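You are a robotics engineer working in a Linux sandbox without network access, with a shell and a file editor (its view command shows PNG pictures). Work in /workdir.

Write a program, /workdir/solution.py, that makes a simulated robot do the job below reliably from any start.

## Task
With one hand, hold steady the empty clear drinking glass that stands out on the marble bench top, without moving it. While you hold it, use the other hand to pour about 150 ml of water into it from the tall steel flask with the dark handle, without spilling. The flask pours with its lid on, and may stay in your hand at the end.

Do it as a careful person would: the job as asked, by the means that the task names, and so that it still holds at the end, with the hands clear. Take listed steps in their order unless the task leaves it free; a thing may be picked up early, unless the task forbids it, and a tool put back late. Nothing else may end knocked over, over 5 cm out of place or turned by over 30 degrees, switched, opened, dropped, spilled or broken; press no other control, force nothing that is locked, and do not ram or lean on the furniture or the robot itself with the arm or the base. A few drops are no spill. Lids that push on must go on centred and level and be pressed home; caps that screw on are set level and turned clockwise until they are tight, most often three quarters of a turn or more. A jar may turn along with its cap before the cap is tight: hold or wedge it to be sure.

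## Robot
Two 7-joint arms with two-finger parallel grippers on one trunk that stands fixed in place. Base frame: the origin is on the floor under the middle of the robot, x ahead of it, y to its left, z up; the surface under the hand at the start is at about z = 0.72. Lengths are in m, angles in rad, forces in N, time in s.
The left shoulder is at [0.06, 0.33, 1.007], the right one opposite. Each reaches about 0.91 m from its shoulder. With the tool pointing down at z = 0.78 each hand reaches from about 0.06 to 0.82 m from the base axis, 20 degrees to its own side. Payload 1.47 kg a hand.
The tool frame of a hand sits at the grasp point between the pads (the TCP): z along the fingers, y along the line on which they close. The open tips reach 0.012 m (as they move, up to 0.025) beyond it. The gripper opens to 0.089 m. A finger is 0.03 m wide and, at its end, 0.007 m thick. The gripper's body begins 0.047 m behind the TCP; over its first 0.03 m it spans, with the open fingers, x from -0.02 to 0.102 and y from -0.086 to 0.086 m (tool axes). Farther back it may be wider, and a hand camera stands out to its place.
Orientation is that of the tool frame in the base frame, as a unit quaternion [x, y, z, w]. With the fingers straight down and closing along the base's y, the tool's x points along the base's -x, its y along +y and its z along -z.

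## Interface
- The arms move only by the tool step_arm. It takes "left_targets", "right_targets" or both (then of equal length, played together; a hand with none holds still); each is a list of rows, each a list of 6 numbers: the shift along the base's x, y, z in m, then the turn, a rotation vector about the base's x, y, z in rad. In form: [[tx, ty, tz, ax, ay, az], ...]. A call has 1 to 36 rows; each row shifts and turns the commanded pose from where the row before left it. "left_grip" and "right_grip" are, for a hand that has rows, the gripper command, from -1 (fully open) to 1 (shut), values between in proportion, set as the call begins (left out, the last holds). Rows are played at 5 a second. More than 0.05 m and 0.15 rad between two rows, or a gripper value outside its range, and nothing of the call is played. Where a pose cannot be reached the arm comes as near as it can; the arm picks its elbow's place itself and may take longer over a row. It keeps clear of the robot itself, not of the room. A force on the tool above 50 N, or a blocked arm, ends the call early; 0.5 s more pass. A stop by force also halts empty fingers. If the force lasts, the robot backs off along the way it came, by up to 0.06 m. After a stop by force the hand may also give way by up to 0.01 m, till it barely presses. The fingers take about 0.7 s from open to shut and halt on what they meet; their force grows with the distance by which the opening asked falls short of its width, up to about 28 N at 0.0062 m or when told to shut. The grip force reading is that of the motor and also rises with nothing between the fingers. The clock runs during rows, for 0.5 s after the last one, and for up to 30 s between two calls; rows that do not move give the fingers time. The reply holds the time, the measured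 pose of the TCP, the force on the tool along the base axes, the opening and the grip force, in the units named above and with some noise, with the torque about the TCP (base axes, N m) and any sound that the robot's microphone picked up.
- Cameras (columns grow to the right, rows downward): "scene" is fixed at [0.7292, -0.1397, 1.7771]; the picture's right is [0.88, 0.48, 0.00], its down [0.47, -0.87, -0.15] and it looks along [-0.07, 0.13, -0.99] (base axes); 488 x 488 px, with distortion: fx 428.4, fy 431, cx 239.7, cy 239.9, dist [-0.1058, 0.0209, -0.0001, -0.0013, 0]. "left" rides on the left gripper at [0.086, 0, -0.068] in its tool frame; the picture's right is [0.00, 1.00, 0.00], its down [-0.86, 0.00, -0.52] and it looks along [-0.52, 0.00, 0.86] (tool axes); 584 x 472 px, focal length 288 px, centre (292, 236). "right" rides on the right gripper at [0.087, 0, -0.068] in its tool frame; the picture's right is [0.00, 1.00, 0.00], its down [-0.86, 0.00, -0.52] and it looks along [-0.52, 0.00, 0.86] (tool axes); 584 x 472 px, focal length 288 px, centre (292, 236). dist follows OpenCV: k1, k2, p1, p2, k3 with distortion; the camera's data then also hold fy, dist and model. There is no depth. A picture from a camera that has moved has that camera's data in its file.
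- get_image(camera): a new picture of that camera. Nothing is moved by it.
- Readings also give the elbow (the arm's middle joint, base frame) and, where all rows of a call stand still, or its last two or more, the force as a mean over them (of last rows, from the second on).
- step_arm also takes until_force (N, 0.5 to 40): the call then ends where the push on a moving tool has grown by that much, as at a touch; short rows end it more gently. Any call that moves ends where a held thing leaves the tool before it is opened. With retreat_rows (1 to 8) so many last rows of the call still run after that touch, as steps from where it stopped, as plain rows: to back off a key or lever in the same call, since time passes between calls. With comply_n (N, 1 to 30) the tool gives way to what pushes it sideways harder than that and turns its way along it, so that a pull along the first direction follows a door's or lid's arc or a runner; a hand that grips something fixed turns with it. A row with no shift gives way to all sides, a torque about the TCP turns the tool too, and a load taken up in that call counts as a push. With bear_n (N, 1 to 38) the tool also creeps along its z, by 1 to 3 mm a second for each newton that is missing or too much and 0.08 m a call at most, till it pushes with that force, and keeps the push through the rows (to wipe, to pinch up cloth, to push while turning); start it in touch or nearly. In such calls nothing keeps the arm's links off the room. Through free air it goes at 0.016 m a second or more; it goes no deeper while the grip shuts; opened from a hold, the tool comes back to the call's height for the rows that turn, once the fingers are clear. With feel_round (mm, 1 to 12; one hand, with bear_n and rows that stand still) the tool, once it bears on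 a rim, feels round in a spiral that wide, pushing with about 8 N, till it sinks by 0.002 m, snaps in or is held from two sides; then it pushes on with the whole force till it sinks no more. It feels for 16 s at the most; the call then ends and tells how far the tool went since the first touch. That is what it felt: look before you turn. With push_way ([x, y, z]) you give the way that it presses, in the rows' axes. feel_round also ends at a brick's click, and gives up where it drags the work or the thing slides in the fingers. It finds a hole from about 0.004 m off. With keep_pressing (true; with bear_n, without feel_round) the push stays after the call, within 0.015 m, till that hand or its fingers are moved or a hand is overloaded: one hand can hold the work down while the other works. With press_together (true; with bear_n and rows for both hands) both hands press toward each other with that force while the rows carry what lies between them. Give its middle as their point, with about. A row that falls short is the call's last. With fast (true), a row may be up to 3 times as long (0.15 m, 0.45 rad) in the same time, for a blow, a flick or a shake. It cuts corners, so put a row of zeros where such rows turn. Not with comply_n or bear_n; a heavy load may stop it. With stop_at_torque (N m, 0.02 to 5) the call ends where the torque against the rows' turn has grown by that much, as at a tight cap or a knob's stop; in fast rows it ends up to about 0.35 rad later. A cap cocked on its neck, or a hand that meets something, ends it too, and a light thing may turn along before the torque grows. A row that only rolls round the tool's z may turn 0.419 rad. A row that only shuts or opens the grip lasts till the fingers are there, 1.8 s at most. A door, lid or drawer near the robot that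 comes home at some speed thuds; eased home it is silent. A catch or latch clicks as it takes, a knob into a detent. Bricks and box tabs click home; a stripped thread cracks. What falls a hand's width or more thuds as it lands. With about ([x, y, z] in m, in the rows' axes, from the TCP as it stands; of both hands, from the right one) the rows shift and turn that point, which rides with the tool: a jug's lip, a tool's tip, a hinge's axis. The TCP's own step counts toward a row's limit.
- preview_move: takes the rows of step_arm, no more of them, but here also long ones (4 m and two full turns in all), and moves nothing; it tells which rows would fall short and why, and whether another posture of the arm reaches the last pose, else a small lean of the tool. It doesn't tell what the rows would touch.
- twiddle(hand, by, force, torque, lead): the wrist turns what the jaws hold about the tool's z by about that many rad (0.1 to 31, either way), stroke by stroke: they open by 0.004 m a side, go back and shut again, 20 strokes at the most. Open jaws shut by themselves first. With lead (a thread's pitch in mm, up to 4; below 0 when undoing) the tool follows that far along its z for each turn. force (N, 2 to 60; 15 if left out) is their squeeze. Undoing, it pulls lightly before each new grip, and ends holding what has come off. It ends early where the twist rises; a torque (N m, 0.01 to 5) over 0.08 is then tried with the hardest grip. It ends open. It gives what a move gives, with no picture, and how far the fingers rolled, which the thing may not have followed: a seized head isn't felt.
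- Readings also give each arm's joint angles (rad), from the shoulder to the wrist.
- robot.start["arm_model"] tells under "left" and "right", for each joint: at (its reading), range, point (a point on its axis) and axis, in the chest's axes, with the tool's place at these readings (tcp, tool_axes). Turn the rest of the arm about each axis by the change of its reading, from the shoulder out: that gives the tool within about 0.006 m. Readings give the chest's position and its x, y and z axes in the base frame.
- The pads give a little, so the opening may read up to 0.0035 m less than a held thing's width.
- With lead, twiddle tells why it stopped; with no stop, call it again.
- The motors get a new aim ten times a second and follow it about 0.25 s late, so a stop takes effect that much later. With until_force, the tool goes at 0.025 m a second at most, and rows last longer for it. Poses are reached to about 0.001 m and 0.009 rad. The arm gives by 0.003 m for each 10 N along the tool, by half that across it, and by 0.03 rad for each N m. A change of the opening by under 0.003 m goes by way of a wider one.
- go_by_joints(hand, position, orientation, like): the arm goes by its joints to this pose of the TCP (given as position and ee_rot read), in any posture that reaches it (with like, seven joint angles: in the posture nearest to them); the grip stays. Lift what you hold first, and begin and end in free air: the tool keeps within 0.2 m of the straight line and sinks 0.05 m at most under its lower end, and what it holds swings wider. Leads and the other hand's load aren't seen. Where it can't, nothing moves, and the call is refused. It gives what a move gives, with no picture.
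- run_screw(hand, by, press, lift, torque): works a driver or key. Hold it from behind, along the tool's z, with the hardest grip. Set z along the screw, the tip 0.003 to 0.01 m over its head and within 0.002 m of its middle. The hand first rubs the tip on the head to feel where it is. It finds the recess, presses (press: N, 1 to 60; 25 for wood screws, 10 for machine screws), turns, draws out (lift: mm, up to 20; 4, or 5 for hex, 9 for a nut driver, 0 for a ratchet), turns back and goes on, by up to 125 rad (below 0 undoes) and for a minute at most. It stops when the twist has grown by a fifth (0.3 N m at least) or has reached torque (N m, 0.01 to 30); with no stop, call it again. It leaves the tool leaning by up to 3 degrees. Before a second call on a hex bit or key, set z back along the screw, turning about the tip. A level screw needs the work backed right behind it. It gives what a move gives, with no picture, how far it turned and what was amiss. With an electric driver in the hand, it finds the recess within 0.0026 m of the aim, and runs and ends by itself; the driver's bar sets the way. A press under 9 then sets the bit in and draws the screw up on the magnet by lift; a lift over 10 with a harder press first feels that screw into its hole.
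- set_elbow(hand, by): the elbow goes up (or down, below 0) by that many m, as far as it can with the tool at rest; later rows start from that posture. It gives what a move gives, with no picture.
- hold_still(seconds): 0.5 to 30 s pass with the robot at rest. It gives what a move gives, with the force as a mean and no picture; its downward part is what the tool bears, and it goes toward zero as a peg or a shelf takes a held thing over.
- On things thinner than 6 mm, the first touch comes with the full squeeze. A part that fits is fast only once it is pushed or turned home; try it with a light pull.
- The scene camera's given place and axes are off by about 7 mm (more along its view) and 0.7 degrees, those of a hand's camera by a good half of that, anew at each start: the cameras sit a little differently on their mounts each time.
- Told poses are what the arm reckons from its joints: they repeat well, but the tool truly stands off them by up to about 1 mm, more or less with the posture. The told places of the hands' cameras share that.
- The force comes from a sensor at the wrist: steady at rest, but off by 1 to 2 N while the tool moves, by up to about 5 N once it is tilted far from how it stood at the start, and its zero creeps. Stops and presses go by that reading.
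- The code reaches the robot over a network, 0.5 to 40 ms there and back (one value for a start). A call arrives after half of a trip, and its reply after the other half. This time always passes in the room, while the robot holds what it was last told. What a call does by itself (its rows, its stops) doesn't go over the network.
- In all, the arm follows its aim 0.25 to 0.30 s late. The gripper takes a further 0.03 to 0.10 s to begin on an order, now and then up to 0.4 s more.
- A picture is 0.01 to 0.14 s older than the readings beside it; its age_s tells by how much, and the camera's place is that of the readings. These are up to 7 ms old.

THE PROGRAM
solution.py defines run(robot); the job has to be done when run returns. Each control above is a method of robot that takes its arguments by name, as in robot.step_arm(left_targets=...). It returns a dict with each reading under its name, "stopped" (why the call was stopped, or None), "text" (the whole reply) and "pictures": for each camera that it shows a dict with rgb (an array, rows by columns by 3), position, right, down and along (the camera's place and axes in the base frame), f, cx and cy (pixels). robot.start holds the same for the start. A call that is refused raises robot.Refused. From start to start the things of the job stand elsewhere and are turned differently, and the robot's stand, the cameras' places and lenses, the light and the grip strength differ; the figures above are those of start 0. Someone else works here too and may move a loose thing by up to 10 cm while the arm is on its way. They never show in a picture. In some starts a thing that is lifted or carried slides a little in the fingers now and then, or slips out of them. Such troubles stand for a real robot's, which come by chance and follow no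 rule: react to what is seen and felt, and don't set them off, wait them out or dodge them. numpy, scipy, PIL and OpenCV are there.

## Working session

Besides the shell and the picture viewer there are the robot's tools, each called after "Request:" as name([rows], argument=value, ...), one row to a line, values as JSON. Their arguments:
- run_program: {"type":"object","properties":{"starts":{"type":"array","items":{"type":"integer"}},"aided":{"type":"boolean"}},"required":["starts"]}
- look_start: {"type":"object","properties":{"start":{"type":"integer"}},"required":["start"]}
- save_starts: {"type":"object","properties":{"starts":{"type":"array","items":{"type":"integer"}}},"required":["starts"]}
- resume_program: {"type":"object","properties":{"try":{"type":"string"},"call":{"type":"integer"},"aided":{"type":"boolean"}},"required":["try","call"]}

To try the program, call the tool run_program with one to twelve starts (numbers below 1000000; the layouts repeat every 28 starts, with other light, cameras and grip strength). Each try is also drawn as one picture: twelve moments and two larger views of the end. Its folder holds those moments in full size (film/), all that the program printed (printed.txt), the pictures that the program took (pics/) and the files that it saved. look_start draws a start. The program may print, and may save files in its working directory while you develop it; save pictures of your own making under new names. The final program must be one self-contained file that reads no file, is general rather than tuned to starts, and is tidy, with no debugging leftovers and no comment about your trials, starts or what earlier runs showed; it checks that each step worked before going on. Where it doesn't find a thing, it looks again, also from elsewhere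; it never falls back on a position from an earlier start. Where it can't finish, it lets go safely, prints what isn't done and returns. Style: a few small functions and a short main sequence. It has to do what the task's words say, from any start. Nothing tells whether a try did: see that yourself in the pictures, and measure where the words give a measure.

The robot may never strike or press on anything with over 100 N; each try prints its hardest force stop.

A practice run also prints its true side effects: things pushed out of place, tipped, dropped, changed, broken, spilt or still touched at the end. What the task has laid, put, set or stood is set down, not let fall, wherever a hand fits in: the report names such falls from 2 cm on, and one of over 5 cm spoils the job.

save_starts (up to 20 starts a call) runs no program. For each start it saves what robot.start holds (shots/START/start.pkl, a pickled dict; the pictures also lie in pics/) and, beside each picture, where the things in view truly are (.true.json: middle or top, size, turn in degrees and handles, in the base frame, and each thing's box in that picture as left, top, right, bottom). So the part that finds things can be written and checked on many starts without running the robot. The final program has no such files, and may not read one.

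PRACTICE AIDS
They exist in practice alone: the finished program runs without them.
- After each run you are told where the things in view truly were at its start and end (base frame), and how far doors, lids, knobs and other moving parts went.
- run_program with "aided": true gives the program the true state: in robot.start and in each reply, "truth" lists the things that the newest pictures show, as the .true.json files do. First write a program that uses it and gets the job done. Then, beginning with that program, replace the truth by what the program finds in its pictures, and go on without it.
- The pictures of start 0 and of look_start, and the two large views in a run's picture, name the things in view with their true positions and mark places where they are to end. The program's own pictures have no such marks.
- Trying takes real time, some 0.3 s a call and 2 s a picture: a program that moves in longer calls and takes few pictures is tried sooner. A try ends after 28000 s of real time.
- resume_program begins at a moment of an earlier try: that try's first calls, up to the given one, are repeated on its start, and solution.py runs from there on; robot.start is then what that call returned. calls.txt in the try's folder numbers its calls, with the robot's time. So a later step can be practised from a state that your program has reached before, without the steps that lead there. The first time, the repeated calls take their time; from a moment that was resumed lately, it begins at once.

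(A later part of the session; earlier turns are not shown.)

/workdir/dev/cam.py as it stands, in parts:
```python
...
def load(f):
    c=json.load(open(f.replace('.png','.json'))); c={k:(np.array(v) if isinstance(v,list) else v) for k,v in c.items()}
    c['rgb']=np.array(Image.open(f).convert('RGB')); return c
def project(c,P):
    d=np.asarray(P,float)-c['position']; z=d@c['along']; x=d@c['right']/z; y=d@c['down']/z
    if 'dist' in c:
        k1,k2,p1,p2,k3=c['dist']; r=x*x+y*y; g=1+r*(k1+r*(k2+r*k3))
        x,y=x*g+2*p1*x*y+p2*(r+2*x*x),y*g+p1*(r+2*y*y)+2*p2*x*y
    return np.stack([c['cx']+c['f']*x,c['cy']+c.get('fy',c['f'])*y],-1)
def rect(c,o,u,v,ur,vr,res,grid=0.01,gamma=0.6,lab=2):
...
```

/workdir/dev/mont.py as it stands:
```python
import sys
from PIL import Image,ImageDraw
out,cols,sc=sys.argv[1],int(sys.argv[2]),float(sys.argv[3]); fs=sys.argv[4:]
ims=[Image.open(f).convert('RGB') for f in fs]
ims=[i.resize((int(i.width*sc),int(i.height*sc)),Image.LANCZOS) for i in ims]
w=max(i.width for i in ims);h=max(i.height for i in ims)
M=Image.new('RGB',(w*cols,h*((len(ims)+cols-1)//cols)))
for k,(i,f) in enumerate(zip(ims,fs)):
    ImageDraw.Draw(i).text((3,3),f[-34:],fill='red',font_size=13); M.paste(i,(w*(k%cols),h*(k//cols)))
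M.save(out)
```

View /workdir/dev/m.png

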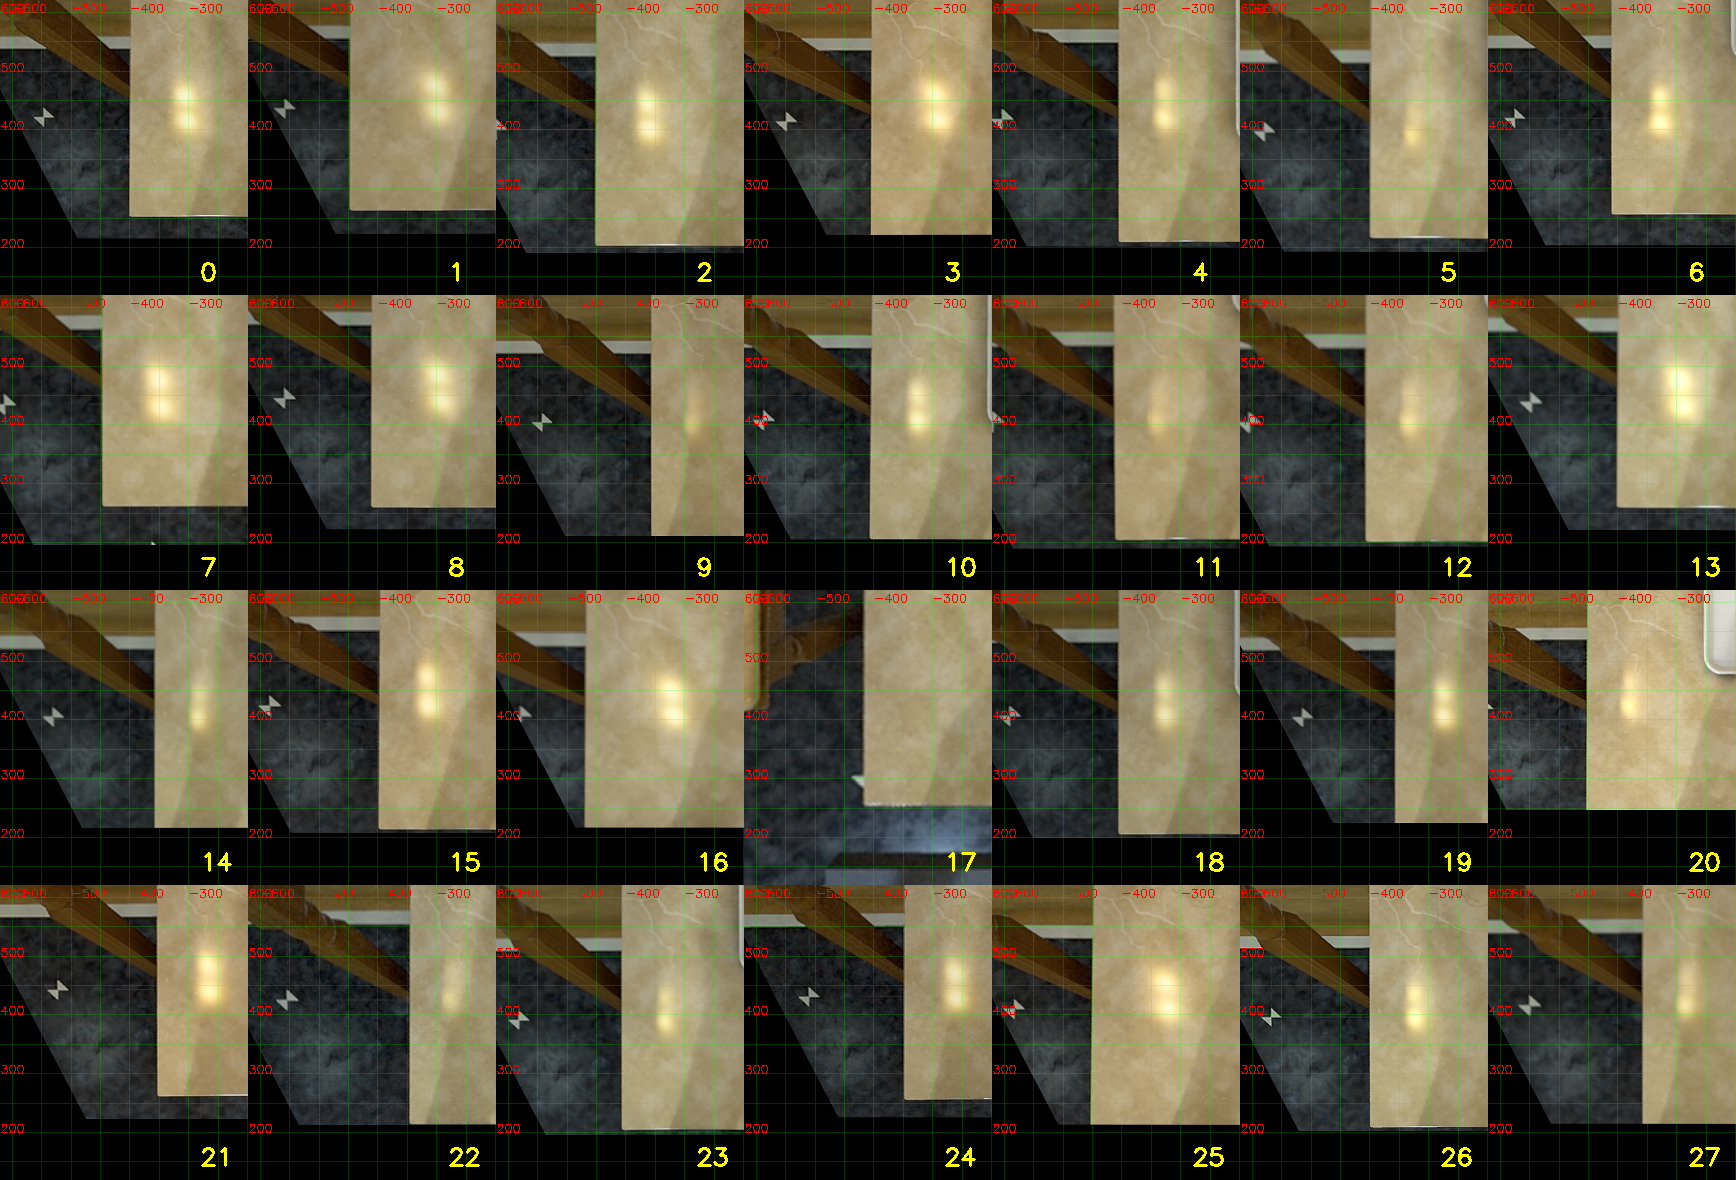

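```bash
cd /workdir/dev; cat >> cam.py <<'E'
def ray(c,uv):
    uv=np.asarray(uv,float).reshape(-1,1,2)
    K=np.array([[c['f'],0,c['cx']],[0,c.get('fy',c['f']),c['cy']],[0,0,1]])
    n=cv2.undistortPoints(uv,K,np.array(c.get('dist',np.zeros(5)),float)).reshape(-1,2)
    d=n[:,:1]*c['right']+n[:,1:]*c['down']+c['along']
    return d/np.linalg.norm(d,axis=1,keepdims=True)
def tri(obs):
    A=0;b=0
    for c,uv in obs:
        d=ray(c,uv)[0];M=np.eye(3)-np.outer(d,d);A=A+M;b=b+M@c['position']
    p=np.linalg.solve(A,b); return p,[np.round(project(c,p)-uv,1) for c,uv in obs]
E
cat > t1.py <<'E'
from cam import *
d='../runs/003_start0/pics/'
S=load(d+'000_scene.png');c11=load(d+'011_right.png');c8=load(d+'008_right.png');c2=load(d+'002_right.png');c5=load(d+'005_right.png');c16=load(d+'016_left.png');c18=load(d+'018_left.png')
print('dress near',tri([(S,(283,0)),(c11,(118,141))]))
print('dress far',tri([(c2,(27,141)),(c8,(213,140)),(c11,(325,139))]))
print('panel top left',tri([(c2,(17,76)),(c8,(209,93)),(c11,(328,94))]))
print('panel top right',tri([(c2,(486,75)),(c5,(408,123)),(c16,(313,29))]))
print('tv stand far',tri([(c2,(473,172)),(c5,(406,220)),(c16,(314,126))]))
ims=[]
for s in [12,28,8,19]:
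    c=load(f'../shots/{s}/pics/000_scene.png')
    ims.append(rect(c,[0,0,.90],[0,-1,0],[1,0,0],(.3,1.0),(0.3,1.1),0.0016,grid=0.05,gamma=0.7))
Image.fromarray(np.hstack(ims)).save('m.png')
E
python3 t1.py
```

```text
dress near (array([0.51598042, 0.42336279, 1.03245805]), [array([-2.5, -1. ]), array([2.6, 0.3])])
dress far (array([1.07675768, 0.43143276, 1.02793458]), [array([ 0.9, -0.2]), array([-1.3, -0. ]), array([0.8, 0.2])])
panel top left (array([1.06968725, 0.41425293, 1.15317845]), [array([0.6, 0.9]), array([-0.3, -0.3]), array([ 0. , -0.3])])
panel top right (array([ 1.08624308, -0.56739234,  1.16076292]), [array([ 1.7, -1.3]), array([-1.2, -0.5]), array([-0.3,  1.9])])
tv stand far (array([ 1.08162166, -0.57264556,  0.95955163]), [array([ 2. , -0.8]), array([ 0.4, -4.3]), array([-1.7,  5. ])])
```

View /workdir/dev/m.png

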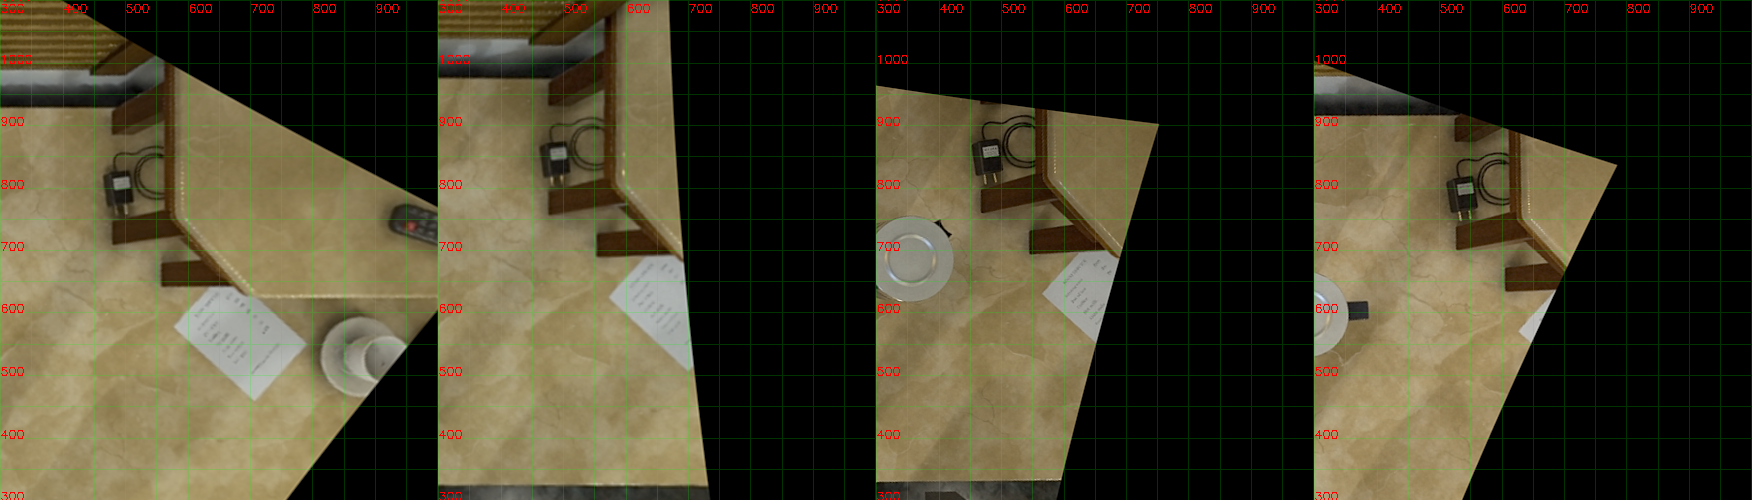

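```bash
cd /workdir/dev; cat > kin.py <<'E'
import numpy as np, cv2
from scipy.spatial.transform import Rotation
UP = np.array([0.0, 0.0, 1.0])
BENCH_Z = 0.72
ROOM = np.array([
    [[0.18, -2.0, 0.0], [2.0, 0.5, BENCH_Z + 0.012]],
    [[1.01, -2.0, 0.0], [2.0, 2.0, 3.0]],
    [[0.45, 0.365, 0.0], [2.0, 2.0, 1.04]],
    [[0.55, 0.5, 0.0], [2.0, 2.0, 3.0]],
    [[0.70, -2.0, 0.0], [2.0, -0.48, 0.97]],
    [[0.60, -2.0, 0.0], [2.0, -0.58, 0.97]],
    [[0.40, -2.0, 0.0], [2.0, -0.75, 0.85]],
    [[0.75, -2.0, 0.0], [2.0, -0.70, 3.0]],
    [[-1.0, -0.04, 0.0], [0.06, 0.04, 3.0]],
    [[-1.0, -0.6, 0.0], [0.2, 0.6, 0.75]],
])
def unit(v):
    return np.asarray(v, float) / np.linalg.norm(v)
def heading(a):
    return np.array([np.cos(a), np.sin(a), 0.0])
def turn(v):
    return Rotation.from_rotvec(v).as_matrix()
def rotvec(R):
    return Rotation.from_matrix(R).as_rotvec()
def frame(R, p):
    T = np.eye(4); T[:3, :3] = R; T[:3, 3] = p
    return T
def shifted(T, d):
    return frame(T[:3, :3], T[:3, 3] + d)
def backed(T, d):
    return shifted(T, -d * T[:3, 2])
def tool_axes(yaw, pitch, camera_up=True):
    z = heading(yaw) * np.cos(pitch) - UP * np.sin(pitch)
    x = (heading(yaw) * np.sin(pitch) + UP * np.cos(pitch)) * (1 if camera_up else -1)
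    return np.column_stack([x, np.cross(z, x), z])
def between(A, B, step=0.04, angle=0.15):
    d, w = B[:3, 3] - A[:3, 3], rotvec(B[:3, :3] @ A[:3, :3].T)
    n = int(max(np.linalg.norm(d) / step, np.linalg.norm(w) / angle)) + 1
    return [frame(turn(w * k / n) @ A[:3, :3], A[:3, 3] + d * k / n) for k in range(1, n + 1)]
def densify(poses, step=0.04, angle=0.15):
    return [poses[0]] + [T for A, B in zip(poses, poses[1:]) for T in between(A, B, step, angle)]

class Arm:
    HAND = np.array([[0, 0, -0.247, 0.055], [0, 0, -0.2, 0.048], [0, 0, -0.155, 0.048], [0, 0.025, -0.11, 0.04], [0, -0.025, -0.11, 0.04],
                     [0.086, 0, -0.072, 0.026], [0, 0.06, -0.06, 0.025], [0, -0.06, -0.06, 0.025], [0, 0.05, -0.005, 0.02], [0, -0.05, -0.005, 0.02]])
    def __init__(self, start, hand):
        model = start["arm_model"][hand]
        axes, origin = np.array(start["chest axes"]).T, np.array(start["chest position"])
        self.zero = np.array(model["at"])
        self.low, self.high = np.array(model["range"]).T
        self.points = np.array(model["point"]) @ axes.T + origin
        self.axes = np.array([unit(a) for a in model["axis"]]) @ axes.T
        self.tcp = axes @ model["tcp"] + origin
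        self.tool = Rotation.from_matrix(axes @ np.array(model["tool_axes"]).T).as_matrix()
        self.skew = np.array([np.cross(np.eye(3), a) for a in self.axes])
    def forward(self, Q):
        n = len(Q)
        R, t = np.broadcast_to(np.eye(3), (n, 3, 3)), np.zeros((n, 3))
        points, axes = np.empty((n, 7, 3)), np.empty((n, 7, 3))
        for i, K in enumerate(self.skew):
            points[:, i], axes[:, i] = R @ self.points[i] + t, R @ self.axes[i]
            a = (Q[:, i] - self.zero[i])[:, None, None]
            R = R @ (np.eye(3) + np.sin(a) * K + (1 - np.cos(a)) * (K @ K))
            t = points[:, i] - R @ self.points[i]
        return R @ self.tcp + t, R @ self.tool, points, axes
    def solve(self, Q, T, rounds):
        for k in range(rounds + 1):
            p, R, points, axes = self.forward(Q)
            twist = 0.5 * np.cross(R, T[:3, :3], axis=-2 if False else 0 + 1, axisb=0).sum(2) if False else 0.5 * np.cross(R.transpose(0, 2, 1), T[:3, :3].T).sum(1)
            miss = np.hstack([T[:3, 3] - p, 0.3 * twist])
            J = np.concatenate([np.cross(axes, p[:, None] - points), 0.3 * axes], 2)
            JJ = J.transpose(0, 2, 1) @ J
            if k < rounds:
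                dq = (J @ np.linalg.solve(JJ + 3e-4 * np.eye(6), miss[..., None]))[..., 0]
                Q = np.clip(Q + dq / np.maximum(1, np.abs(dq).max(1, keepdims=True) / 0.4), self.low, self.high)
        reached = (np.linalg.norm(miss, axis=1) < 0.002) & (np.einsum("nij,ij->n", R, T[:3, :3]) > 2.9)
        return Q, reached, np.sqrt(np.abs(np.linalg.eigvalsh(JJ)[:, 0]))
    def balls(self, Q):
        p, R, pts, axes = self.forward(Q)
        mix = lambda a, b, f: pts[:, a] + f * (pts[:, b] - pts[:, a])
        arm = [mix(1, 2, 0.5), pts[:, 2], pts[:, 3], mix(3, 4, 0.25), mix(3, 4, 0.5), mix(3, 4, 0.75), pts[:, 4] + 0.03 * axes[:, 5], pts[:, 4] - 0.03 * axes[:, 5]]
        hand = p[:, None] + self.HAND[:, :3] @ R.transpose(0, 2, 1)
        return np.concatenate([np.stack(arm, 1), hand], 1), np.r_[0.06, 0.065, 0.065, 0.065, 0.065, 0.06, 0.05, 0.05, self.HAND[:, 3]]
    def gap(self, Q, things, links=None):
        c, r = self.balls(Q)
        out = np.maximum(ROOM[:, 0] - c[:, :, None], c[:, :, None] - ROOM[:, 1]).clip(0)
        gap = (np.linalg.norm(out, axis=3).min(2) - r).min(1)
        own = np.linalg.norm(c[:, 6:, None] - np.array([self.points[0], self.points[0] - 0.12 * UP]), axis=3).min(2) - r[6:] - 0.08
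        gap = np.minimum(gap, own.min(1))
        if len(things):
            d = np.linalg.norm(c[:, :links, None] - things[:, :3], axis=3) - things[:, 3]
            gap = np.minimum(gap, (d.min(2) - r[:links]).min(1))
        return gap
    def ease(self, Q, agility, things, links=None):
        stops = np.minimum(Q - self.low, self.high - Q).min(1)
        return np.minimum.reduce([stops / 0.4, agility / 0.06, self.gap(Q, things, links) / 0.04, np.ones(len(Q))])
    def postures(self, T, n=160):
        seeds = np.random.default_rng(0).uniform(np.maximum(self.low, -2.8), np.minimum(self.high, 2.8), (n, 7))
        Q, ok, _ = self.solve(seeds, T, 30)
        Q = Q[ok]
        return Q[np.unique(np.round(Q / 0.25), axis=0, return_index=True)[1]]
    def follow(self, Q, poses, things, links=None):
        tracks, ease = Q[:, None][:, :0], np.ones(len(Q))
        for T in poses:
            if not len(Q): break
            Q, ok, agility = self.solve(Q, T, 3)
            ease = np.minimum(ease, self.ease(Q, agility, things, links))
            keep = ok & (ease > 0)
            tracks, ease, Q = np.concatenate([tracks, Q[:, None]], 1)[keep], ease[keep], Q[keep]
        order = np.argsort(-ease)
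        return tracks[order], ease[order]
E
python3 - <<'E'
import re
s=open('kin.py').read()
s=re.sub(r"twist = 0.5 \* np.cross\(R, T.*if False else 0.5","twist = 0.5",s)
open('kin.py','w').write(s)
E
grep -n "twist =" kin.py
cat > s1.py <<'E'
from kin import *
import pickle,json,time
D=np.radians
np.set_printoptions(precision=2,suppress=True,linewidth=220)
st=pickle.load(open('../shots/0/start.pkl','rb')); R=Arm(st,'right'); L=Arm(st,'left')
def column(xy,z0,z1,r): return np.array([[xy[0],xy[1],z,r] for z in np.linspace(z0,z1,5)])
def flask_frame(xy,yaw): return frame(turn(UP*yaw),np.r_[xy,BENCH_Z])
def grip(side,pitch,up,z=0.21):
    T=frame(tool_axes(side*np.pi/2,pitch,up),[0.099,0,z]); return backed(T,0.01)
SP=np.array([-0.074,0,0.29])
def pour(g,phi,tilt,dz=0):
    Rm=turn(UP*(phi+np.pi))@turn([0,-tilt,0]); return frame(Rm,np.r_[g,0.875+dz]-Rm@SP)
if __name__=='__main__':
  for g in [(0.855,0.081),(0.736,0.045),(0.511,0.081),(0.736,-0.117),(0.786,0.131),(0.62,0.13)]:
    print('glass',g)
    for side in (1,-1):
      for up in (True,False):
        for pitch in (0,20):
          row=[]
          phis=range(30,151,15) if side==1 else range(-45,76,15)
          for phi in phis:
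            G=grip(side,D(pitch),up)
            poses=[pour(g,D(phi),D(t),dz)@G for t,dz in[(85,0),(70,0.0),(55,0.04)]]+[shifted(pour(g,D(phi),D(25),0.13),-heading(D(phi))*0.17)@G]
            tr,e=R.follow(R.postures(poses[0],100),densify(poses),column(g,.75,.82,.036))
            row.append(e[0] if len(e) else 0)
          print('  side',side,'up',up,'pitch',pitch,list(phis)[0],np.array(row))
    for up,pitch,z in((True,5,.785),(True,12,.78),(False,20,.82),(False,30,.82)):
        row=[]
        for hd in range(-90,31,15):
            T=frame(tool_axes(D(hd),D(pitch),up),np.r_[g,z])
            tr,e=L.follow(L.postures(T),densify([T,backed(T,0.1),shifted(backed(T,0.14),[0,0,0.06])]),np.zeros((0,4)))
            row.append(e[0] if len(e) else 0)
        print('  left',up,pitch,np.array(row))
E
time python3 s1.py
```

```text
69:            twist = 0.5 * np.cross(R.transpose(0, 2, 1), T[:3, :3].T).sum(1)
glass (0.855, 0.081)
  side 1 up True pitch 0 30 [0.   0.   0.96 1.   1.   0.67 0.   0.   0.  ]
  side 1 up True pitch 20 30 [0.   0.   0.   0.   1.   0.82 0.   0.   0.  ]
  side 1 up False pitch 0 30 [0.   0.   0.9  1.   0.83 0.56 0.   0.   0.  ]
  side 1 up False pitch 20 30 [0.   0.   0.   0.   0.87 0.86 0.   0.   0.  ]
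  side -1 up True pitch 0 -45 [0.   1.   1.   0.43 0.   0.   0.   0.   0.  ]
  side -1 up True pitch 20 -45 [0.  0.8 0.  0.  0.  0.  0.  0.  0. ]
  side -1 up False pitch 0 -45 [0.   0.59 1.   0.39 0.   0.   0.   0.   0.  ]
  side -1 up False pitch 20 -45 [0.   0.76 0.   0.   0.   0.   0.   0.   0.  ]
  left True 5 [0.   0.   0.   0.   0.37 0.37 0.46 0.46 0.  ]
  left True 12 [0.   0.   0.   0.   0.63 0.3  0.73 0.73 0.  ]
  left False 20 [0.   0.   0.   0.   0.15 0.15 0.15 0.15 0.15]
  left False 30 [0.   0.   0.   0.01 0.59 0.59 0.59 0.59 0.51]
glass (0.736, 0.045)
  side 1 up True pitch 0 30 [0.   1.   1.   1.   0.87 1.   0.92 0.   0.  ]
  side 1 up True pitch 20 30 [0. 0. 1. 1. 1. 1. 1. 0. 0.]
  side 1 up False pitch 0 30 [0.   1.   1.   1.   1.   1.   0.92 0.   0.  ]
  side 1 up False pitch 20 30 [0. 0. 1. 1. 1. 1. 1. 0. 0.]
  side -1 up True pitch 0 -45 [0.63 1.   1.   1.   1.   0.   0.   0.   0.  ]
  side -1 up True pitch 20 -45 [0.64 1.   1.   1.   0.   0.   0.   0.   0.  ]
  side -1 up False pitch 0 -45 [0.55 0.96 1.   1.   1.   0.   0.   0.   0.  ]
  side -1 up False pitch 20 -45 [0.64 1.   1.   0.99 0.   0.   0.   0.   0.  ]
  left True 5 [0.   0.   0.   0.   0.02 0.44 0.46 0.46 0.46]
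  left True 12 [0.   0.   0.   0.   0.37 0.54 0.73 0.73 0.73]
  left False 20 [0.   0.   0.   0.15 0.15 0.15 0.15 0.15 0.15]
  left False 30 [0.   0.   0.   0.59 0.59 0.59 0.59 0.59 0.59]
glass (0.511, 0.081)
  side 1 up True pitch 0 30 [0.07 0.   0.47 0.   0.41 0.58 0.87 1.   1.  ]
  side 1 up True pitch 20 30 [0.   0.   0.85 0.47 1.   1.   1.   0.8  1.  ]
  side 1 up False pitch 0 30 [0.   0.   0.47 0.3  0.41 0.38 0.87 1.   1.  ]
  side 1 up False pitch 20 30 [0.   0.   0.85 0.47 1.   1.   0.95 1.   1.  ]
  side -1 up True pitch 0 -45 [0.01 0.   0.   0.28 0.94 0.98 1.   1.   0.  ]
  side -1 up True pitch 20 -45 [0.47 0.   0.66 0.53 0.69 1.   1.   0.   0.  ]
  side -1 up False pitch 0 -45 [0.36 0.   0.   0.28 0.96 0.96 1.   1.   0.  ]
  side -1 up False pitch 20 -45 [0.19 0.   0.66 0.53 0.68 1.   1.   0.   0.  ]
  left True 5 [0.   0.   0.46 0.46 0.   0.16 0.18 0.2  0.28]
  left True 12 [0.   0.   0.7  0.71 0.14 0.05 0.71 0.73 0.73]
  left False 20 [0.   0.   0.15 0.15 0.15 0.15 0.15 0.15 0.15]
  left False 30 [0.   0.   0.59 0.59 0.59 0.59 0.59 0.59 0.59]
glass (0.736, -0.117)
  side 1 up True pitch 0 30 [1.   0.96 1.   0.89 0.75 0.   0.   0.   0.  ]
  side 1 up True pitch 20 30 [0.88 1.   1.   1.   0.84 0.67 0.72 0.   0.  ]
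  side 1 up False pitch 0 30 [1.   0.93 1.   0.71 0.5  0.   0.   0.   0.  ]
  side 1 up False pitch 20 30 [0.88 1.   1.   1.   0.73 0.   0.   0.   0.  ]
  side -1 up True pitch 0 -45 [0.93 1.   1.   1.   0.96 0.   0.   0.   0.  ]
  side -1 up True pitch 20 -45 [1. 1. 1. 1. 0. 0. 0. 0. 0.]
  side -1 up False pitch 0 -45 [0.85 0.88 1.   1.   0.96 0.   0.   0.   0.  ]
  side -1 up False pitch 20 -45 [1.   1.   1.   0.97 0.   0.   0.   0.   0.  ]
  left True 5 [0.   0.46 0.46 0.46 0.37 0.46 0.46 0.46 0.  ]
  left True 12 [0.   0.73 0.73 0.64 0.   0.73 0.73 0.73 0.  ]
  left False 20 [0.15 0.15 0.15 0.15 0.15 0.15 0.15 0.15 0.  ]
  left False 30 [0.31 0.59 0.59 0.59 0.59 0.59 0.59 0.59 0.  ]
glass (0.786, 0.131)
  side 1 up True pitch 0 30 [0.   0.   1.   1.   0.46 1.   0.   0.   0.  ]
  side 1 up True pitch 20 30 [0.  0.  0.  0.6 1.  1.  0.  0.  0. ]
  side 1 up False pitch 0 30 [0.   0.   1.   1.   0.46 1.   0.   0.   0.  ]
  side 1 up False pitch 20 30 [0.   0.   0.   0.58 1.   0.94 0.   0.   0.  ]
  side -1 up True pitch 0 -45 [0.   0.74 1.   1.   0.   0.   0.   0.   0.  ]
  side -1 up True pitch 20 -45 [0.   0.72 0.99 0.   0.   0.   0.   0.   0.  ]
  side -1 up False pitch 0 -45 [0.  0.4 1.  1.  0.  0.  0.  0.  0. ]
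  side -1 up False pitch 20 -45 [0.   0.72 0.79 0.   0.   0.   0.   0.   0.  ]
  left True 5 [0.   0.   0.   0.   0.   0.16 0.29 0.46 0.46]
  left True 12 [0.   0.   0.   0.   0.   0.26 0.72 0.73 0.73]
  left False 20 [0.   0.   0.   0.   0.   0.15 0.15 0.15 0.15]
  left False 30 [0.   0.   0.   0.   0.44 0.59 0.59 0.59 0.59]
glass (0.62, 0.13)
  side 1 up True pitch 0 30 [0.   0.73 1.   1.   0.83 1.   1.   1.   0.  ]
  side 1 up True pitch 20 30 [0. 0. 1. 1. 1. 1. 1. 1. 0.]
  side 1 up False pitch 0 30 [0.   0.81 1.   1.   0.63 0.95 1.   1.   0.  ]
  side 1 up False pitch 20 30 [0. 0. 1. 1. 1. 1. 1. 1. 0.]
  side -1 up True pitch 0 -45 [1.   0.99 0.88 1.   1.   1.   0.49 0.   0.  ]
  side -1 up True pitch 20 -45 [1. 1. 1. 1. 1. 0. 0. 0. 0.]
  side -1 up False pitch 0 -45 [0.05 0.   0.28 1.   1.   1.   0.46 0.   0.  ]
  side -1 up False pitch 20 -45 [0.56 0.63 1.   1.   1.   0.   0.   0.   0.  ]
  left True 5 [0.   0.   0.   0.   0.15 0.46 0.46 0.46 0.46]
  left True 12 [0.   0.   0.   0.   0.25 0.28 0.72 0.73 0.73]
  left False 20 [0.   0.   0.   0.   0.15 0.15 0.15 0.15 0.15]
  left False 30 [0.   0.   0.   0.   0.59 0.59 0.59 0.59 0.59]
real	0m13.723s
user	0m13.817s
sys	0m0.048s
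```

```bash
cd /workdir/dev; cat > s2.py <<'E'
from s1 import *
np.set_printoptions(precision=3)
f=np.array([.754,-.154,.72]);yaw=D(-107);h=heading(yaw)
T=frame(tool_axes(yaw+np.pi,0),f+h*.18+[0,0,.21])
q1=R.solve(np.array([[-0.698, 0.782, 0.36, 1.587, 1.456, 1.581, -2.318]]),T,20)[0][0]
q0=np.array(st['right_joint angles'])
Q=np.linspace(q0,q1,21)
th=np.vstack([column(f,.78,.98,.06),column(f+h*.099,.87,1.0,.015)])
print(q1);print(R.gap(Q,th)); print(R.forward(Q)[0][12:])
E
python3 s2.py; head -3 ../runs/004_start0/calls.txt
```

```text
[-0.601  0.881  0.3    1.468  1.327  1.495 -2.305]
[ 0.224  0.231  0.24   0.251  0.248  0.24   0.229  0.223  0.201  0.175  0.147  0.117  0.088  0.06   0.036  0.022  0.007 -0.008 -0.019  0.    -0.037]
[[ 0.527 -0.15   0.991]
 [ 0.548 -0.155  0.976]
 [ 0.569 -0.164  0.963]
 [ 0.591 -0.177  0.951]
 [ 0.614 -0.195  0.943]
 [ 0.637 -0.218  0.936]
 [ 0.66  -0.247  0.932]
 [ 0.682 -0.283  0.93 ]
 [ 0.701 -0.326  0.93 ]]
1 3.1 s go_by_joints
2 4.0 s step_arm
3 5.6 s step_arm
```

```bash
cd /workdir/dev; cat > bot0.py <<'E'
D=np.radians
np.set_printoptions(precision=3,suppress=True,linewidth=200)
def column(xy,z0,z1,r): return np.array([[xy[0],xy[1],z,r] for z in np.linspace(z0,z1,5)])
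def flask_frame(xy,yaw): return frame(turn(UP*yaw),np.r_[xy[:2],BENCH_Z])
def grip(side,pitch,up,z=0.21,back=0.01):
    T=frame(tool_axes(side*np.pi/2,pitch,up),[0.099,0,z]); return backed(T,back)
SP=np.array([-0.074,0,0.29])
def pour(g,phi,tilt,dz=0,back=0):
    Rm=turn(UP*(phi+np.pi))@turn([0,-tilt,0]); return frame(Rm,np.r_[g[:2],0.875+dz]-back*heading(phi)-Rm@SP)
def lean(F,a):
    e=np.array([-0.052,0,0]); Rm=turn([0,-a,0]); return F@frame(Rm,e-Rm@e)
class Bot:
    def __init__(s,robot):
        s.r=robot; s.last=robot.start
        s.arm={h:Arm(robot.start,h) for h in('left','right')}
    def pose(s,h): return frame(Rotation.from_quat(s.last[h+'_ee_rot']).as_matrix(),s.last[h+'_position'])
    def q(s,h): return np.array(s.last[h+'_joint angles'])
    def move(s,h,poses,step=0.02,angle=0.08,**kw):
        P=densify([s.pose(h)]+list(poses),step,angle)
        rows=[[float(x) for x in np.r_[B[:3,3]-A[:3,3],rotvec(B[:3,:3]@A[:3,:3].T)]] for A,B in zip(P,P[1:])]
        while rows:
            s.last=s.r.step_arm(**{h+'_targets':rows[:36]},**kw); rows=rows[36:]
            if s.last['stopped']: print('stopped',s.last['stopped']); break
        E=s.pose(h); e=np.linalg.norm(E[:3,3]-P[-1][:3,3]); a=np.linalg.norm(rotvec(E[:3,:3]@P[-1][:3,:3].T))
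        if e>0.004 or a>0.03: print('miss',e,a,s.last['text'])
        return s.last
    def joints(s,h,q):
        p,R,_,_=s.arm[h].forward(q[None])
        s.last=s.r.go_by_joints(hand=h,position=p[0].tolist(),orientation=Rotation.from_matrix(R[0]).as_quat().tolist(),like=q.tolist())
        print('joints',h,q,s.q(h),s.last['stopped'])
    def grip(s,h,g): s.last=s.r.step_arm(**{h+'_targets':[[0]*6]*3,h+'_grip':g})
    def pic(s,c): return s.r.get_image(camera=c)['pictures'][c]
    def best(s,h,poses,things):
        A=s.arm[h]; tr,e=A.follow(A.postures(poses[0],400),densify(poses),things); q0=s.q(h)
        sc=[min(ei,A.gap(np.linspace(q0,t[0],25),things).min()/0.04)-0.03*np.linalg.norm(t[0]-q0) for t,ei in zip(tr,e)]
        k=int(np.argmax(sc)); print('plan',len(tr),e[k],sc[k],tr[k,0],tr[k,-1]); return tr[k]
def rep(b,tag,h='right',cam='scene',secs=1):
    r=b.r.hold_still(seconds=secs); b.last=r
    s=f"{tag} t {r['clock']} p {r[h+'_position']} F {r[h+'_mean force']} M {r[h+'_moment']} w {r[h+'_width']} {r[h+'_grip_force']}"
    if cam:
        T={t['name']:t for t in b.r.get_image(camera=cam)['truth']}
        f=T.get('steel flask',{})
        s+=f" | {[v for k,v in f.items() if k not in('name','size','box','handles')]} glass {[(k,v) for k,v in T.get('drinking glass',{}).items() if k not in('name','size','box','yaw','foot_top_z')]}"
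    print(s)
E
cat > e4.py <<'E'
def run(robot):
    b=Bot(robot)
    T={t['name']:t for t in robot.start['truth']}
    F=flask_frame(T['flask lid']['centre'],D(T['steel flask']['yaw'])); g=np.array(T['drinking glass']['centre'][:2])
    gl=column(g,.75,.82,.036); fl=column(F[:2,3],.78,.98,.06)
    G=grip(1,0,True); phi=D(95)
    path=[backed(F@G,0.15),F@G,lean(F,D(25))@G,shifted(lean(F,D(25))@G,[0,0,0.03]),pour(g,phi,D(45),0.10,0.12)@G,pour(g,phi,D(60),0.03,0.02)@G,pour(g,phi,D(70),0,0.01)@G,pour(g,phi,D(88),0,0.01)@G]
    tr=b.best('right',path,gl); b.joints('right',tr[0])
    H=backed(frame(tool_axes(D(-25),D(30),False),np.r_[g,0.815]),0.008)
    tr2=b.best('left',[shifted(backed(H,0.12),[0,0,0.03]),backed(H,0.08),H],fl); b.joints('left',tr2[0])
    b.pic('left')
    b.move('left',[backed(H,0.08),H],step=0.01)
    b.pic('left')
    b.grip('left',-0.4)
    rep(b,'glass','left'); b.pic('left')
    b.move('right',[backed(F@G,0.06)],right_grip=0.25)
    b.move('right',[F@G],step=0.01)
    b.grip('right',1); rep(b,'shut')
    b.move('right',[lean(F,D(a))@G for a in range(5,26,5)],step=0.01); rep(b,'lean')
    b.move('right',path[3:4],step=0.01); rep(b,'lift'); b.pic('right')
    b.move('right',path[4:5]); rep(b,'45')
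    b.move('right',path[5:6],step=0.01,angle=0.04); rep(b,'60'); b.pic('left'); print(b.q('right'))
    for a in range(62,84,2):
        b.move('right',[pour(g,phi,D(a),max(0,(70-a)*0.003),0.01)@G],step=0.01,angle=0.02)
        rep(b,str(a),cam='left')
        if a==62: f0=b.last['right_mean force'][2]
        if b.last['right_mean force'][2]-f0>1.3: break
    print(b.last['text'])
    rep(b,'x',cam='left');rep(b,'x',cam='scene')
    b.move('right',path[5:6],step=0.01,angle=0.06); rep(b,'60',cam='left',secs=3); b.pic('right')
E
cat kin.py bot0.py e4.py > ../solution.py
```

```text
(no output)
```

Request:
run_program(starts=[0], aided=true)

```text
start 0: the program ran to its end; ended at 78 s after 69 calls; force stops 0; side effects: flask tipped; glass is still touched; flask is still touched; picture: runs/006_start0/film.png
truly, at the start (base frame, m): drinking glass middle [0.855, 0.081, 0.79], turned -90.0 degrees; steel flask middle [0.749, -0.169, 0.866], turned -107.0 degrees; flask lid middle [0.754, -0.154, 1.012], turned -107.0 degrees
truly, at the end (base frame, m): drinking glass middle [0.855, 0.081, 0.79], turned -90.0 degrees; steel flask middle [0.873, -0.107, 0.911], turned -86.0 degrees; white tray middle [0.866, 0.088, 0.729], turned -90.0 degrees; flask lid middle [0.861, 0.027, 0.972], turned -86.0 degrees
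, 71, [0.78, 1.047]] glass [('centre', [0.855, 0.081, 0.79]), ('tilt', 0)]
74 t 59.0 p [0.8568, -0.0542, 1.0196] F [-0.36, 0.25, -13.52] M [0.4, -0.08, -0.03] w 0.01 27.6 | [[0.871, -0.089, 0.92], -87.0, 73, [0.79, 1.05]] glass [('centre', [0.855, 0.081, 0.79]), ('tilt', 0)]
76 t 61.5 p [0.8559, -0.0493, 1.0229] F [-0.2, 0.29, -13.82] M [0.44, -0.11, 0.02] w 0.01 27.6 | [[0.871, -0.088, 0.925], -86.0, 75, [0.799, 1.05]] glass [('centre', [0.855, 0.081, 0.79]), ('tilt', 0)]
78 t 64.0 p [0.8558, -0.043, 1.0278] F [-0.26, 0.24, -13.77] M [0.47, -0.1, 0.0] w 0.01 27.8 | [[0.871, -0.085, 0.931], -88.0, 77, [0.809, 1.053]] glass [('centre', [0.855, 0.081, 0.79]), ('tilt', 0)]
80 t 66.7 p [0.8558, -0.0382, 1.0314] F [-0.59, 0.35, -13.72] M [0.5, -0.11, -0.04] w 0.01 28.4 | [[0.87, -0.083, 0.936], -87.0, 79, [0.818, 1.054]] glass [('centre', [0.855, 0.081, 0.79]), ('tilt', 0)]
82 t 69.3 p [0.8547, -0.033, 1.0347] F [-0.54, 0.36, -14.14] M [0.52, -0.17, -0.03] w 0.01 28.1 | [[0.87, -0.081, 0.941], -87.0, 81, [0.828, 1.054]] glass [('centre', [0.855, 0.081, 0.79]), ('tilt', 0)]
clock: 69.3
left_position: [0.8489, 0.0835, 0.8189]
left_ee_rot: [0.187, 0.846, -0.107, 0.488]
left_wrist_force: [0.2, -0.6, 0.8]
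left_mean force: [0.28, -0.51, 0.8]
left_moment: [0.06, -0.02, 0.05]
left_width: 0.068
left_grip_force: 22.1
left_joint angles: [0.143, 1.187, 0.072, 1.155, -0.74, -0.29, -2.616]
left_elbow: [0.348, 0.2849, 1.0679]
right_position: [0.8547, -0.033, 1.0347]
right_ee_rot: [0.513, 0.488, 0.555, 0.437]
right_wrist_force: [-0.5, 0.4, -14.1]
right_mean force: [-0.54, 0.36, -14.14]
right_moment: [0.52, -0.17, -0.03]
right_width: 0.01
right_grip_force: 28.1
right_joint angles: [0.888, 1.691, -2.11, 1.079, -0.775, -0.436, 1.339]
right_elbow: [0.2801, -0.1302, 0.9991]
chest position: [0.0003, -0.0002, 1.007]
chest axes: [[1.0, 0.0, -0.0003], [0.0, 1.0, 0.0], [0.0003, 0.0, 1.0]]
x t 70.8 p [0.8547, -0.033, 1.0347] F [-0.66, 0.42, -14.19] M [0.52, -0.16, -0.05] w 0.01 27.9 | [[0.87, -0.081, 0.941], -87.0, 81, [0.828, 1.054]] glass [('centre', [0.855, 0.081, 0.79]), ('tilt', 0)]
x t 72.3 p [0.8547, -0.033, 1.0347] F [-0.71, 0.35, -14.25] M [0.52, -0.21, -0.03] w 0.01 28.0 | [[0.87, -0.081, 0.941], -87.0, 81, [0.828, 1.054]] glass [('centre', [0.855, 0.081, 0.79]), ('tilt', 0)]
60 t 78.1 p [0.8606, -0.0951, 1.0164] F [-0.22, -0.01, -13.59] M [0.11, -0.12, 0.05] w 0.01 28.1 | [[0.873, -0.107, 0.911], -86.0, 60, [0.759, 1.063]] glass [('centre', [0.855, 0.081, 0.79]), ('tilt', 0)]
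```

```bash
cd /workdir/runs/006_start0; head -18 printed.txt | cut -c1-220; tail -12 calls.txt; L=(pics/*left.png); echo ${L[@]}; python3 /workdir/dev/mont.py /workdir/dev/m.png 3 1 ${L[1]} ${L[3]} ${L[4]} ${L[-3]} ${L[-2]} $(ls pics/*scene.png | tail -1)
```

```text
plan 23 0.9048916695373765 0.7740369937986331 [ 1.049  0.792 -0.413  2.345  1.039 -1.296  0.105] [ 0.962  1.383 -1.212  1.149  0.538 -0.312 -0.854]
joints right [ 1.049  0.792 -0.413  2.345  1.039 -1.296  0.105] [ 1.972  1.864 -1.475  2.613 -0.288 -0.389  2.128] None
plan 36 0.5629758880342539 0.48465690288382635 [ 0.207  0.675 -0.088  1.833 -0.641 -0.491 -2.663] [ 0.135  1.184  0.095  1.172 -0.686 -0.292 -2.688]
joints left [ 0.207  0.675 -0.088  1.833 -0.641 -0.491 -2.663] [ 0.236  0.675 -0.127  1.827 -0.667 -0.496 -2.618] None
glass t 15.6 p [0.8487, 0.0834, 0.8189] F [-0.07, -0.41, 0.27] M [0.07, 0.05, 0.04] w 0.068 22.1 | [[0.749, -0.169, 0.866], -107.0, 0, [0.72, 1.012]] glass [('centre', [0.855, 0.081, 0.79]), ('tilt', 0)]
shut t 22.1 p [0.7151, -0.2464, 0.9302] F [-0.31, -0.8, -1.08] M [-0.63, -0.2, -0.16] w 0.01 27.7 | [[0.749, -0.169, 0.866], -107.0, 0, [0.72, 1.013]] glass [('centre', [0.855, 0.081, 0.79]), ('tilt', 0)]
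lean t 27.2 p [0.7454, -0.1481, 0.9738] F [-0.68, -2.14, -2.86] M [-0.93, -0.09, -0.1] w 0.01 27.9 | [[0.77, -0.104, 0.88], -107.0, 25, [0.71, 1.051]] glass [('centre', [0.855, 0.081, 0.79]), ('tilt', 0)]
lift t 31.1 p [0.7451, -0.1467, 1.0047] F [-0.45, 0.12, -13.05] M [-0.78, 0.06, -0.02] w 0.01 28.2 | [[0.77, -0.099, 0.913], -107.0, 23, [0.743, 1.083]] glass [('centre', [0.855, 0.081, 0.79]), ('tilt', 0)]
45 t 35.1 p [0.8711, -0.2171, 1.0432] F [-0.25, 0.15, -13.71] M [-0.29, -0.14, 0.02] w 0.01 27.8 | [[0.881, -0.199, 0.938], -86.0, 44, [0.77, 1.107]] glass [('centre', [0.855, 0.081, 0.79]), ('tilt', 0)]
60 t 39.9 p [0.8606, -0.095, 1.0145] F [-0.26, -0.24, -13.66] M [0.09, -0.12, 0.05] w 0.01 27.7 | [[0.873, -0.106, 0.909], -86.0, 59, [0.756, 1.062]] glass [('centre', [0.855, 0.081, 0.79]), ('tilt', 0)]
[ 0.841  1.822 -2.129  1.281 -0.41  -0.553  1.449]
62 t 43.6 p [0.8597, -0.0816, 1.012] F [-0.53, -0.18, -14.02] M [0.15, -0.16, 0.05] w 0.01 27.6 | [[0.872, -0.095, 0.907], -86.0, 61, [0.756, 1.058]] glass [('centre', [0.855, 0.081, 0.79]), ('tilt', 0)]
64 t 46.1 p [0.8581, -0.0774, 1.0129] F [-0.38, 0.43, -13.69] M [0.19, -0.15, -0.04] w 0.01 27.6 | [[0.871, -0.095, 0.908], -86.0, 63, [0.761, 1.056]] glass [('centre', [0.855, 0.081, 0.79]), ('tilt', 0)]
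66 t 48.6 p [0.8585, -0.0724, 1.0128] F [-0.61, 0.45, -13.84] M [0.24, -0.15, -0.08] w 0.01 27.5 | [[0.872, -0.094, 0.909], -86.0, 65, [0.765, 1.053]] glass [('centre', [0.855, 0.081, 0.79]), ('tilt', 0)]
68 t 51.1 p [0.8582, -0.068, 1.0111] F [-0.31, 0.35, -14.06] M [0.28, -0.19, -0.05] w 0.01 28.0 | [[0.871, -0.093, 0.908], -86.0, 67, [0.767, 1.049]] glass [('centre', [0.855, 0.081, 0.79]), ('tilt', 0)]
70 t 53.7 p [0.8578, -0.0641, 1.0106] F [-0.36, -0.11, -13.52] M [0.33, -0.09, 0.03] w 0.01 28.3 | [[0.871, -0.092, 0.909], -86.0, 69, [0.771, 1.046]] glass [('centre', [0.855, 0.081, 0.79]), ('tilt', 0)]
72 t 56.4 p [0.8573, -0.0586, 1.0145] F [-0.35, 0.39, -13.62] M [0.36, -0.08, -0.05] w 0.01 28.0 | [[0.871, -0.091, 0.914], -87.0, 71, [0.78, 1.047]] glass [('centre', [0.855, 0.081, 0.79]), ('tilt', 0)]
74 t 59.0 p [0.8568, -0.0542, 1.0196] F [-0.36, 0.25, -13.52] M [0.4, -0.08, -0.03] w 0.01 27.6 | [[0.871, -0.089, 0.92], -87.0, 73, [0.79, 1.05]] glass [('centre', [0.855, 0.081, 0.79]), ('tilt', 0)]
58 66.8 s get_image
59 67.8 s step_arm
60 69.3 s hold_still
61 69.3 s get_image
62 70.8 s hold_still
63 70.8 s get_image
64 72.3 s hold_still
65 72.4 s get_image
66 74.6 s step_arm
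67 78.1 s hold_still
68 78.1 s get_image
69 78.1 s get_image
pics/000_left.png pics/004_left.png pics/007_left.png pics/011_left.png pics/032_left.png pics/035_left.png pics/039_left.png pics/042_left.png pics/046_left.png pics/049_left.png pics/053_left.png pics/056_left.png pics/060_left.png pics/063_left.png pics/067_left.png pics/070_left.png pics/072_left.png pics/079_left.png
```

View /workdir/dev/m.png

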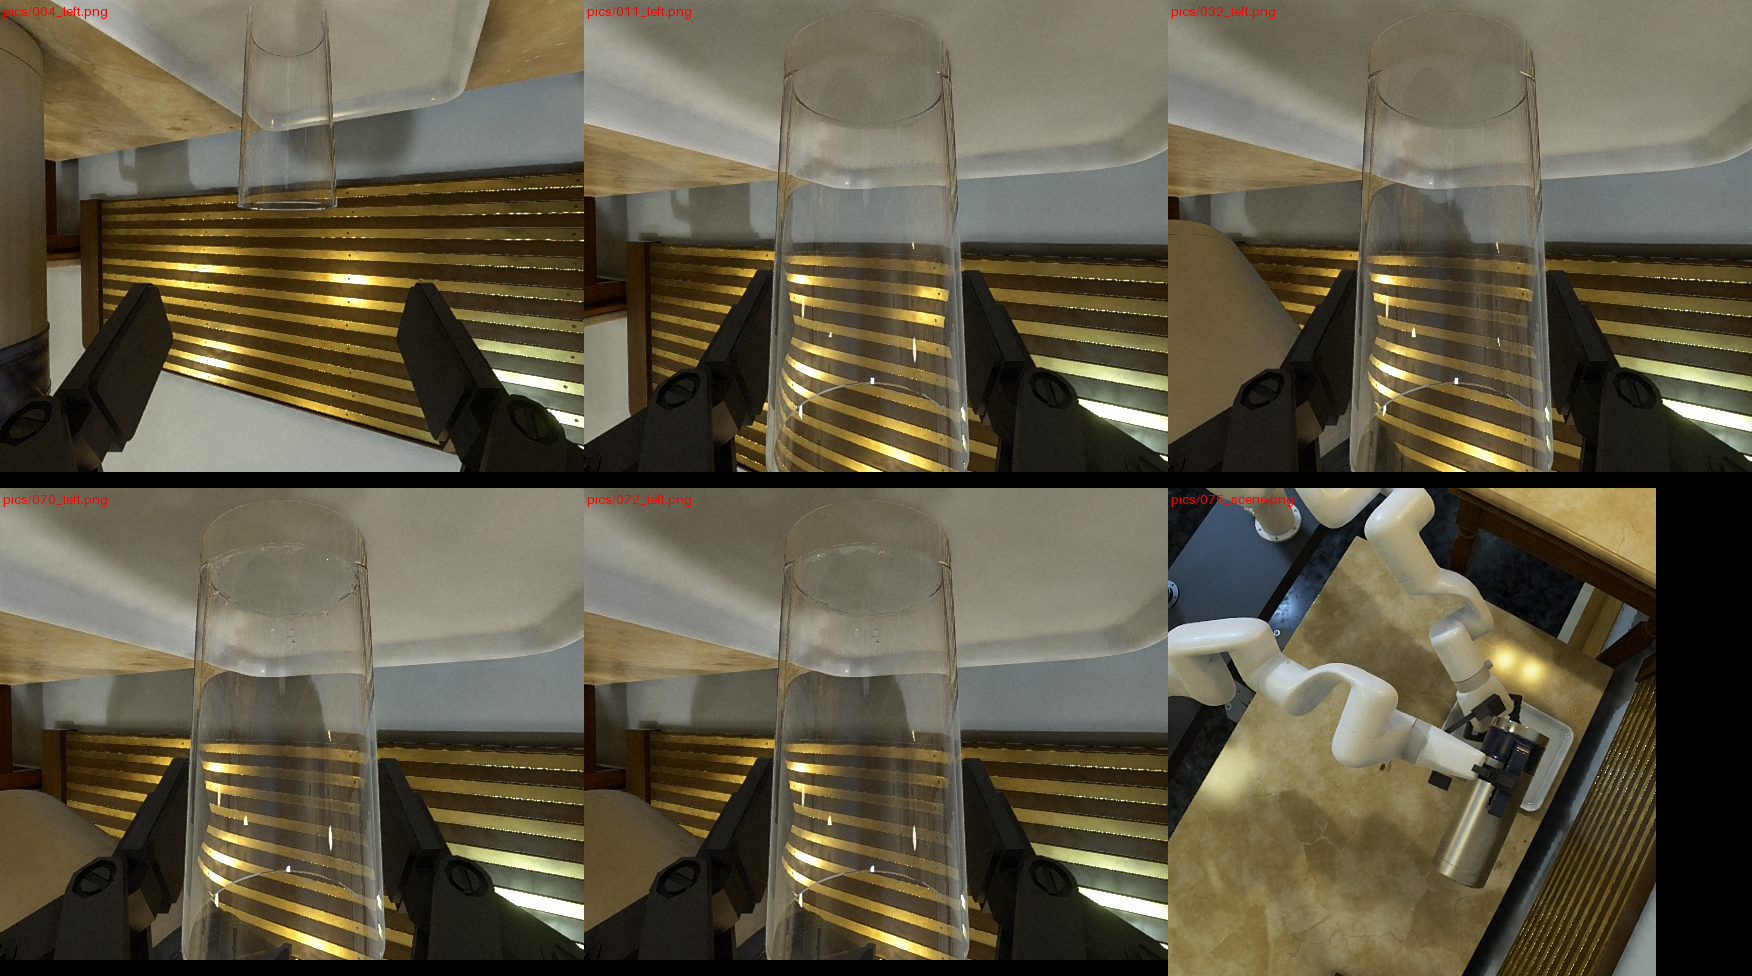

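```bash
cd /workdir/dev; cat > e5.py <<'E'
def run(robot):
    b=Bot(robot); g=np.array([.855,.081]); G=grip(1,0,True); phi=D(95)
    for a in (83,84,85,86):
        b.move('right',[pour(g,phi,D(a),0,0.01)@G],step=0.01,angle=0.02)
        for k in range(4):
            rep(b,str(a),cam='left',secs=1)
    print([t for t in robot.get_image(camera='left')['truth'] if 'glass' in t['name']])
    b.move('right',[pour(g,phi,D(75),0,0.01)@G],step=0.01,angle=0.06)
    for k in range(3): rep(b,'75',cam='left',secs=3)
E
cat kin.py bot0.py e5.py > ../solution.py; sed -i 's/s.r=robot; s.last=robot.start/s.r=robot; s.last=robot.hold_still(seconds=0.5)/; s/s.arm={h:Arm(robot.start,h)/s.arm={} if "arm_model" not in robot.start else {h:Arm(robot.start,h)/' ../solution.py
```

```text
(no output)
```

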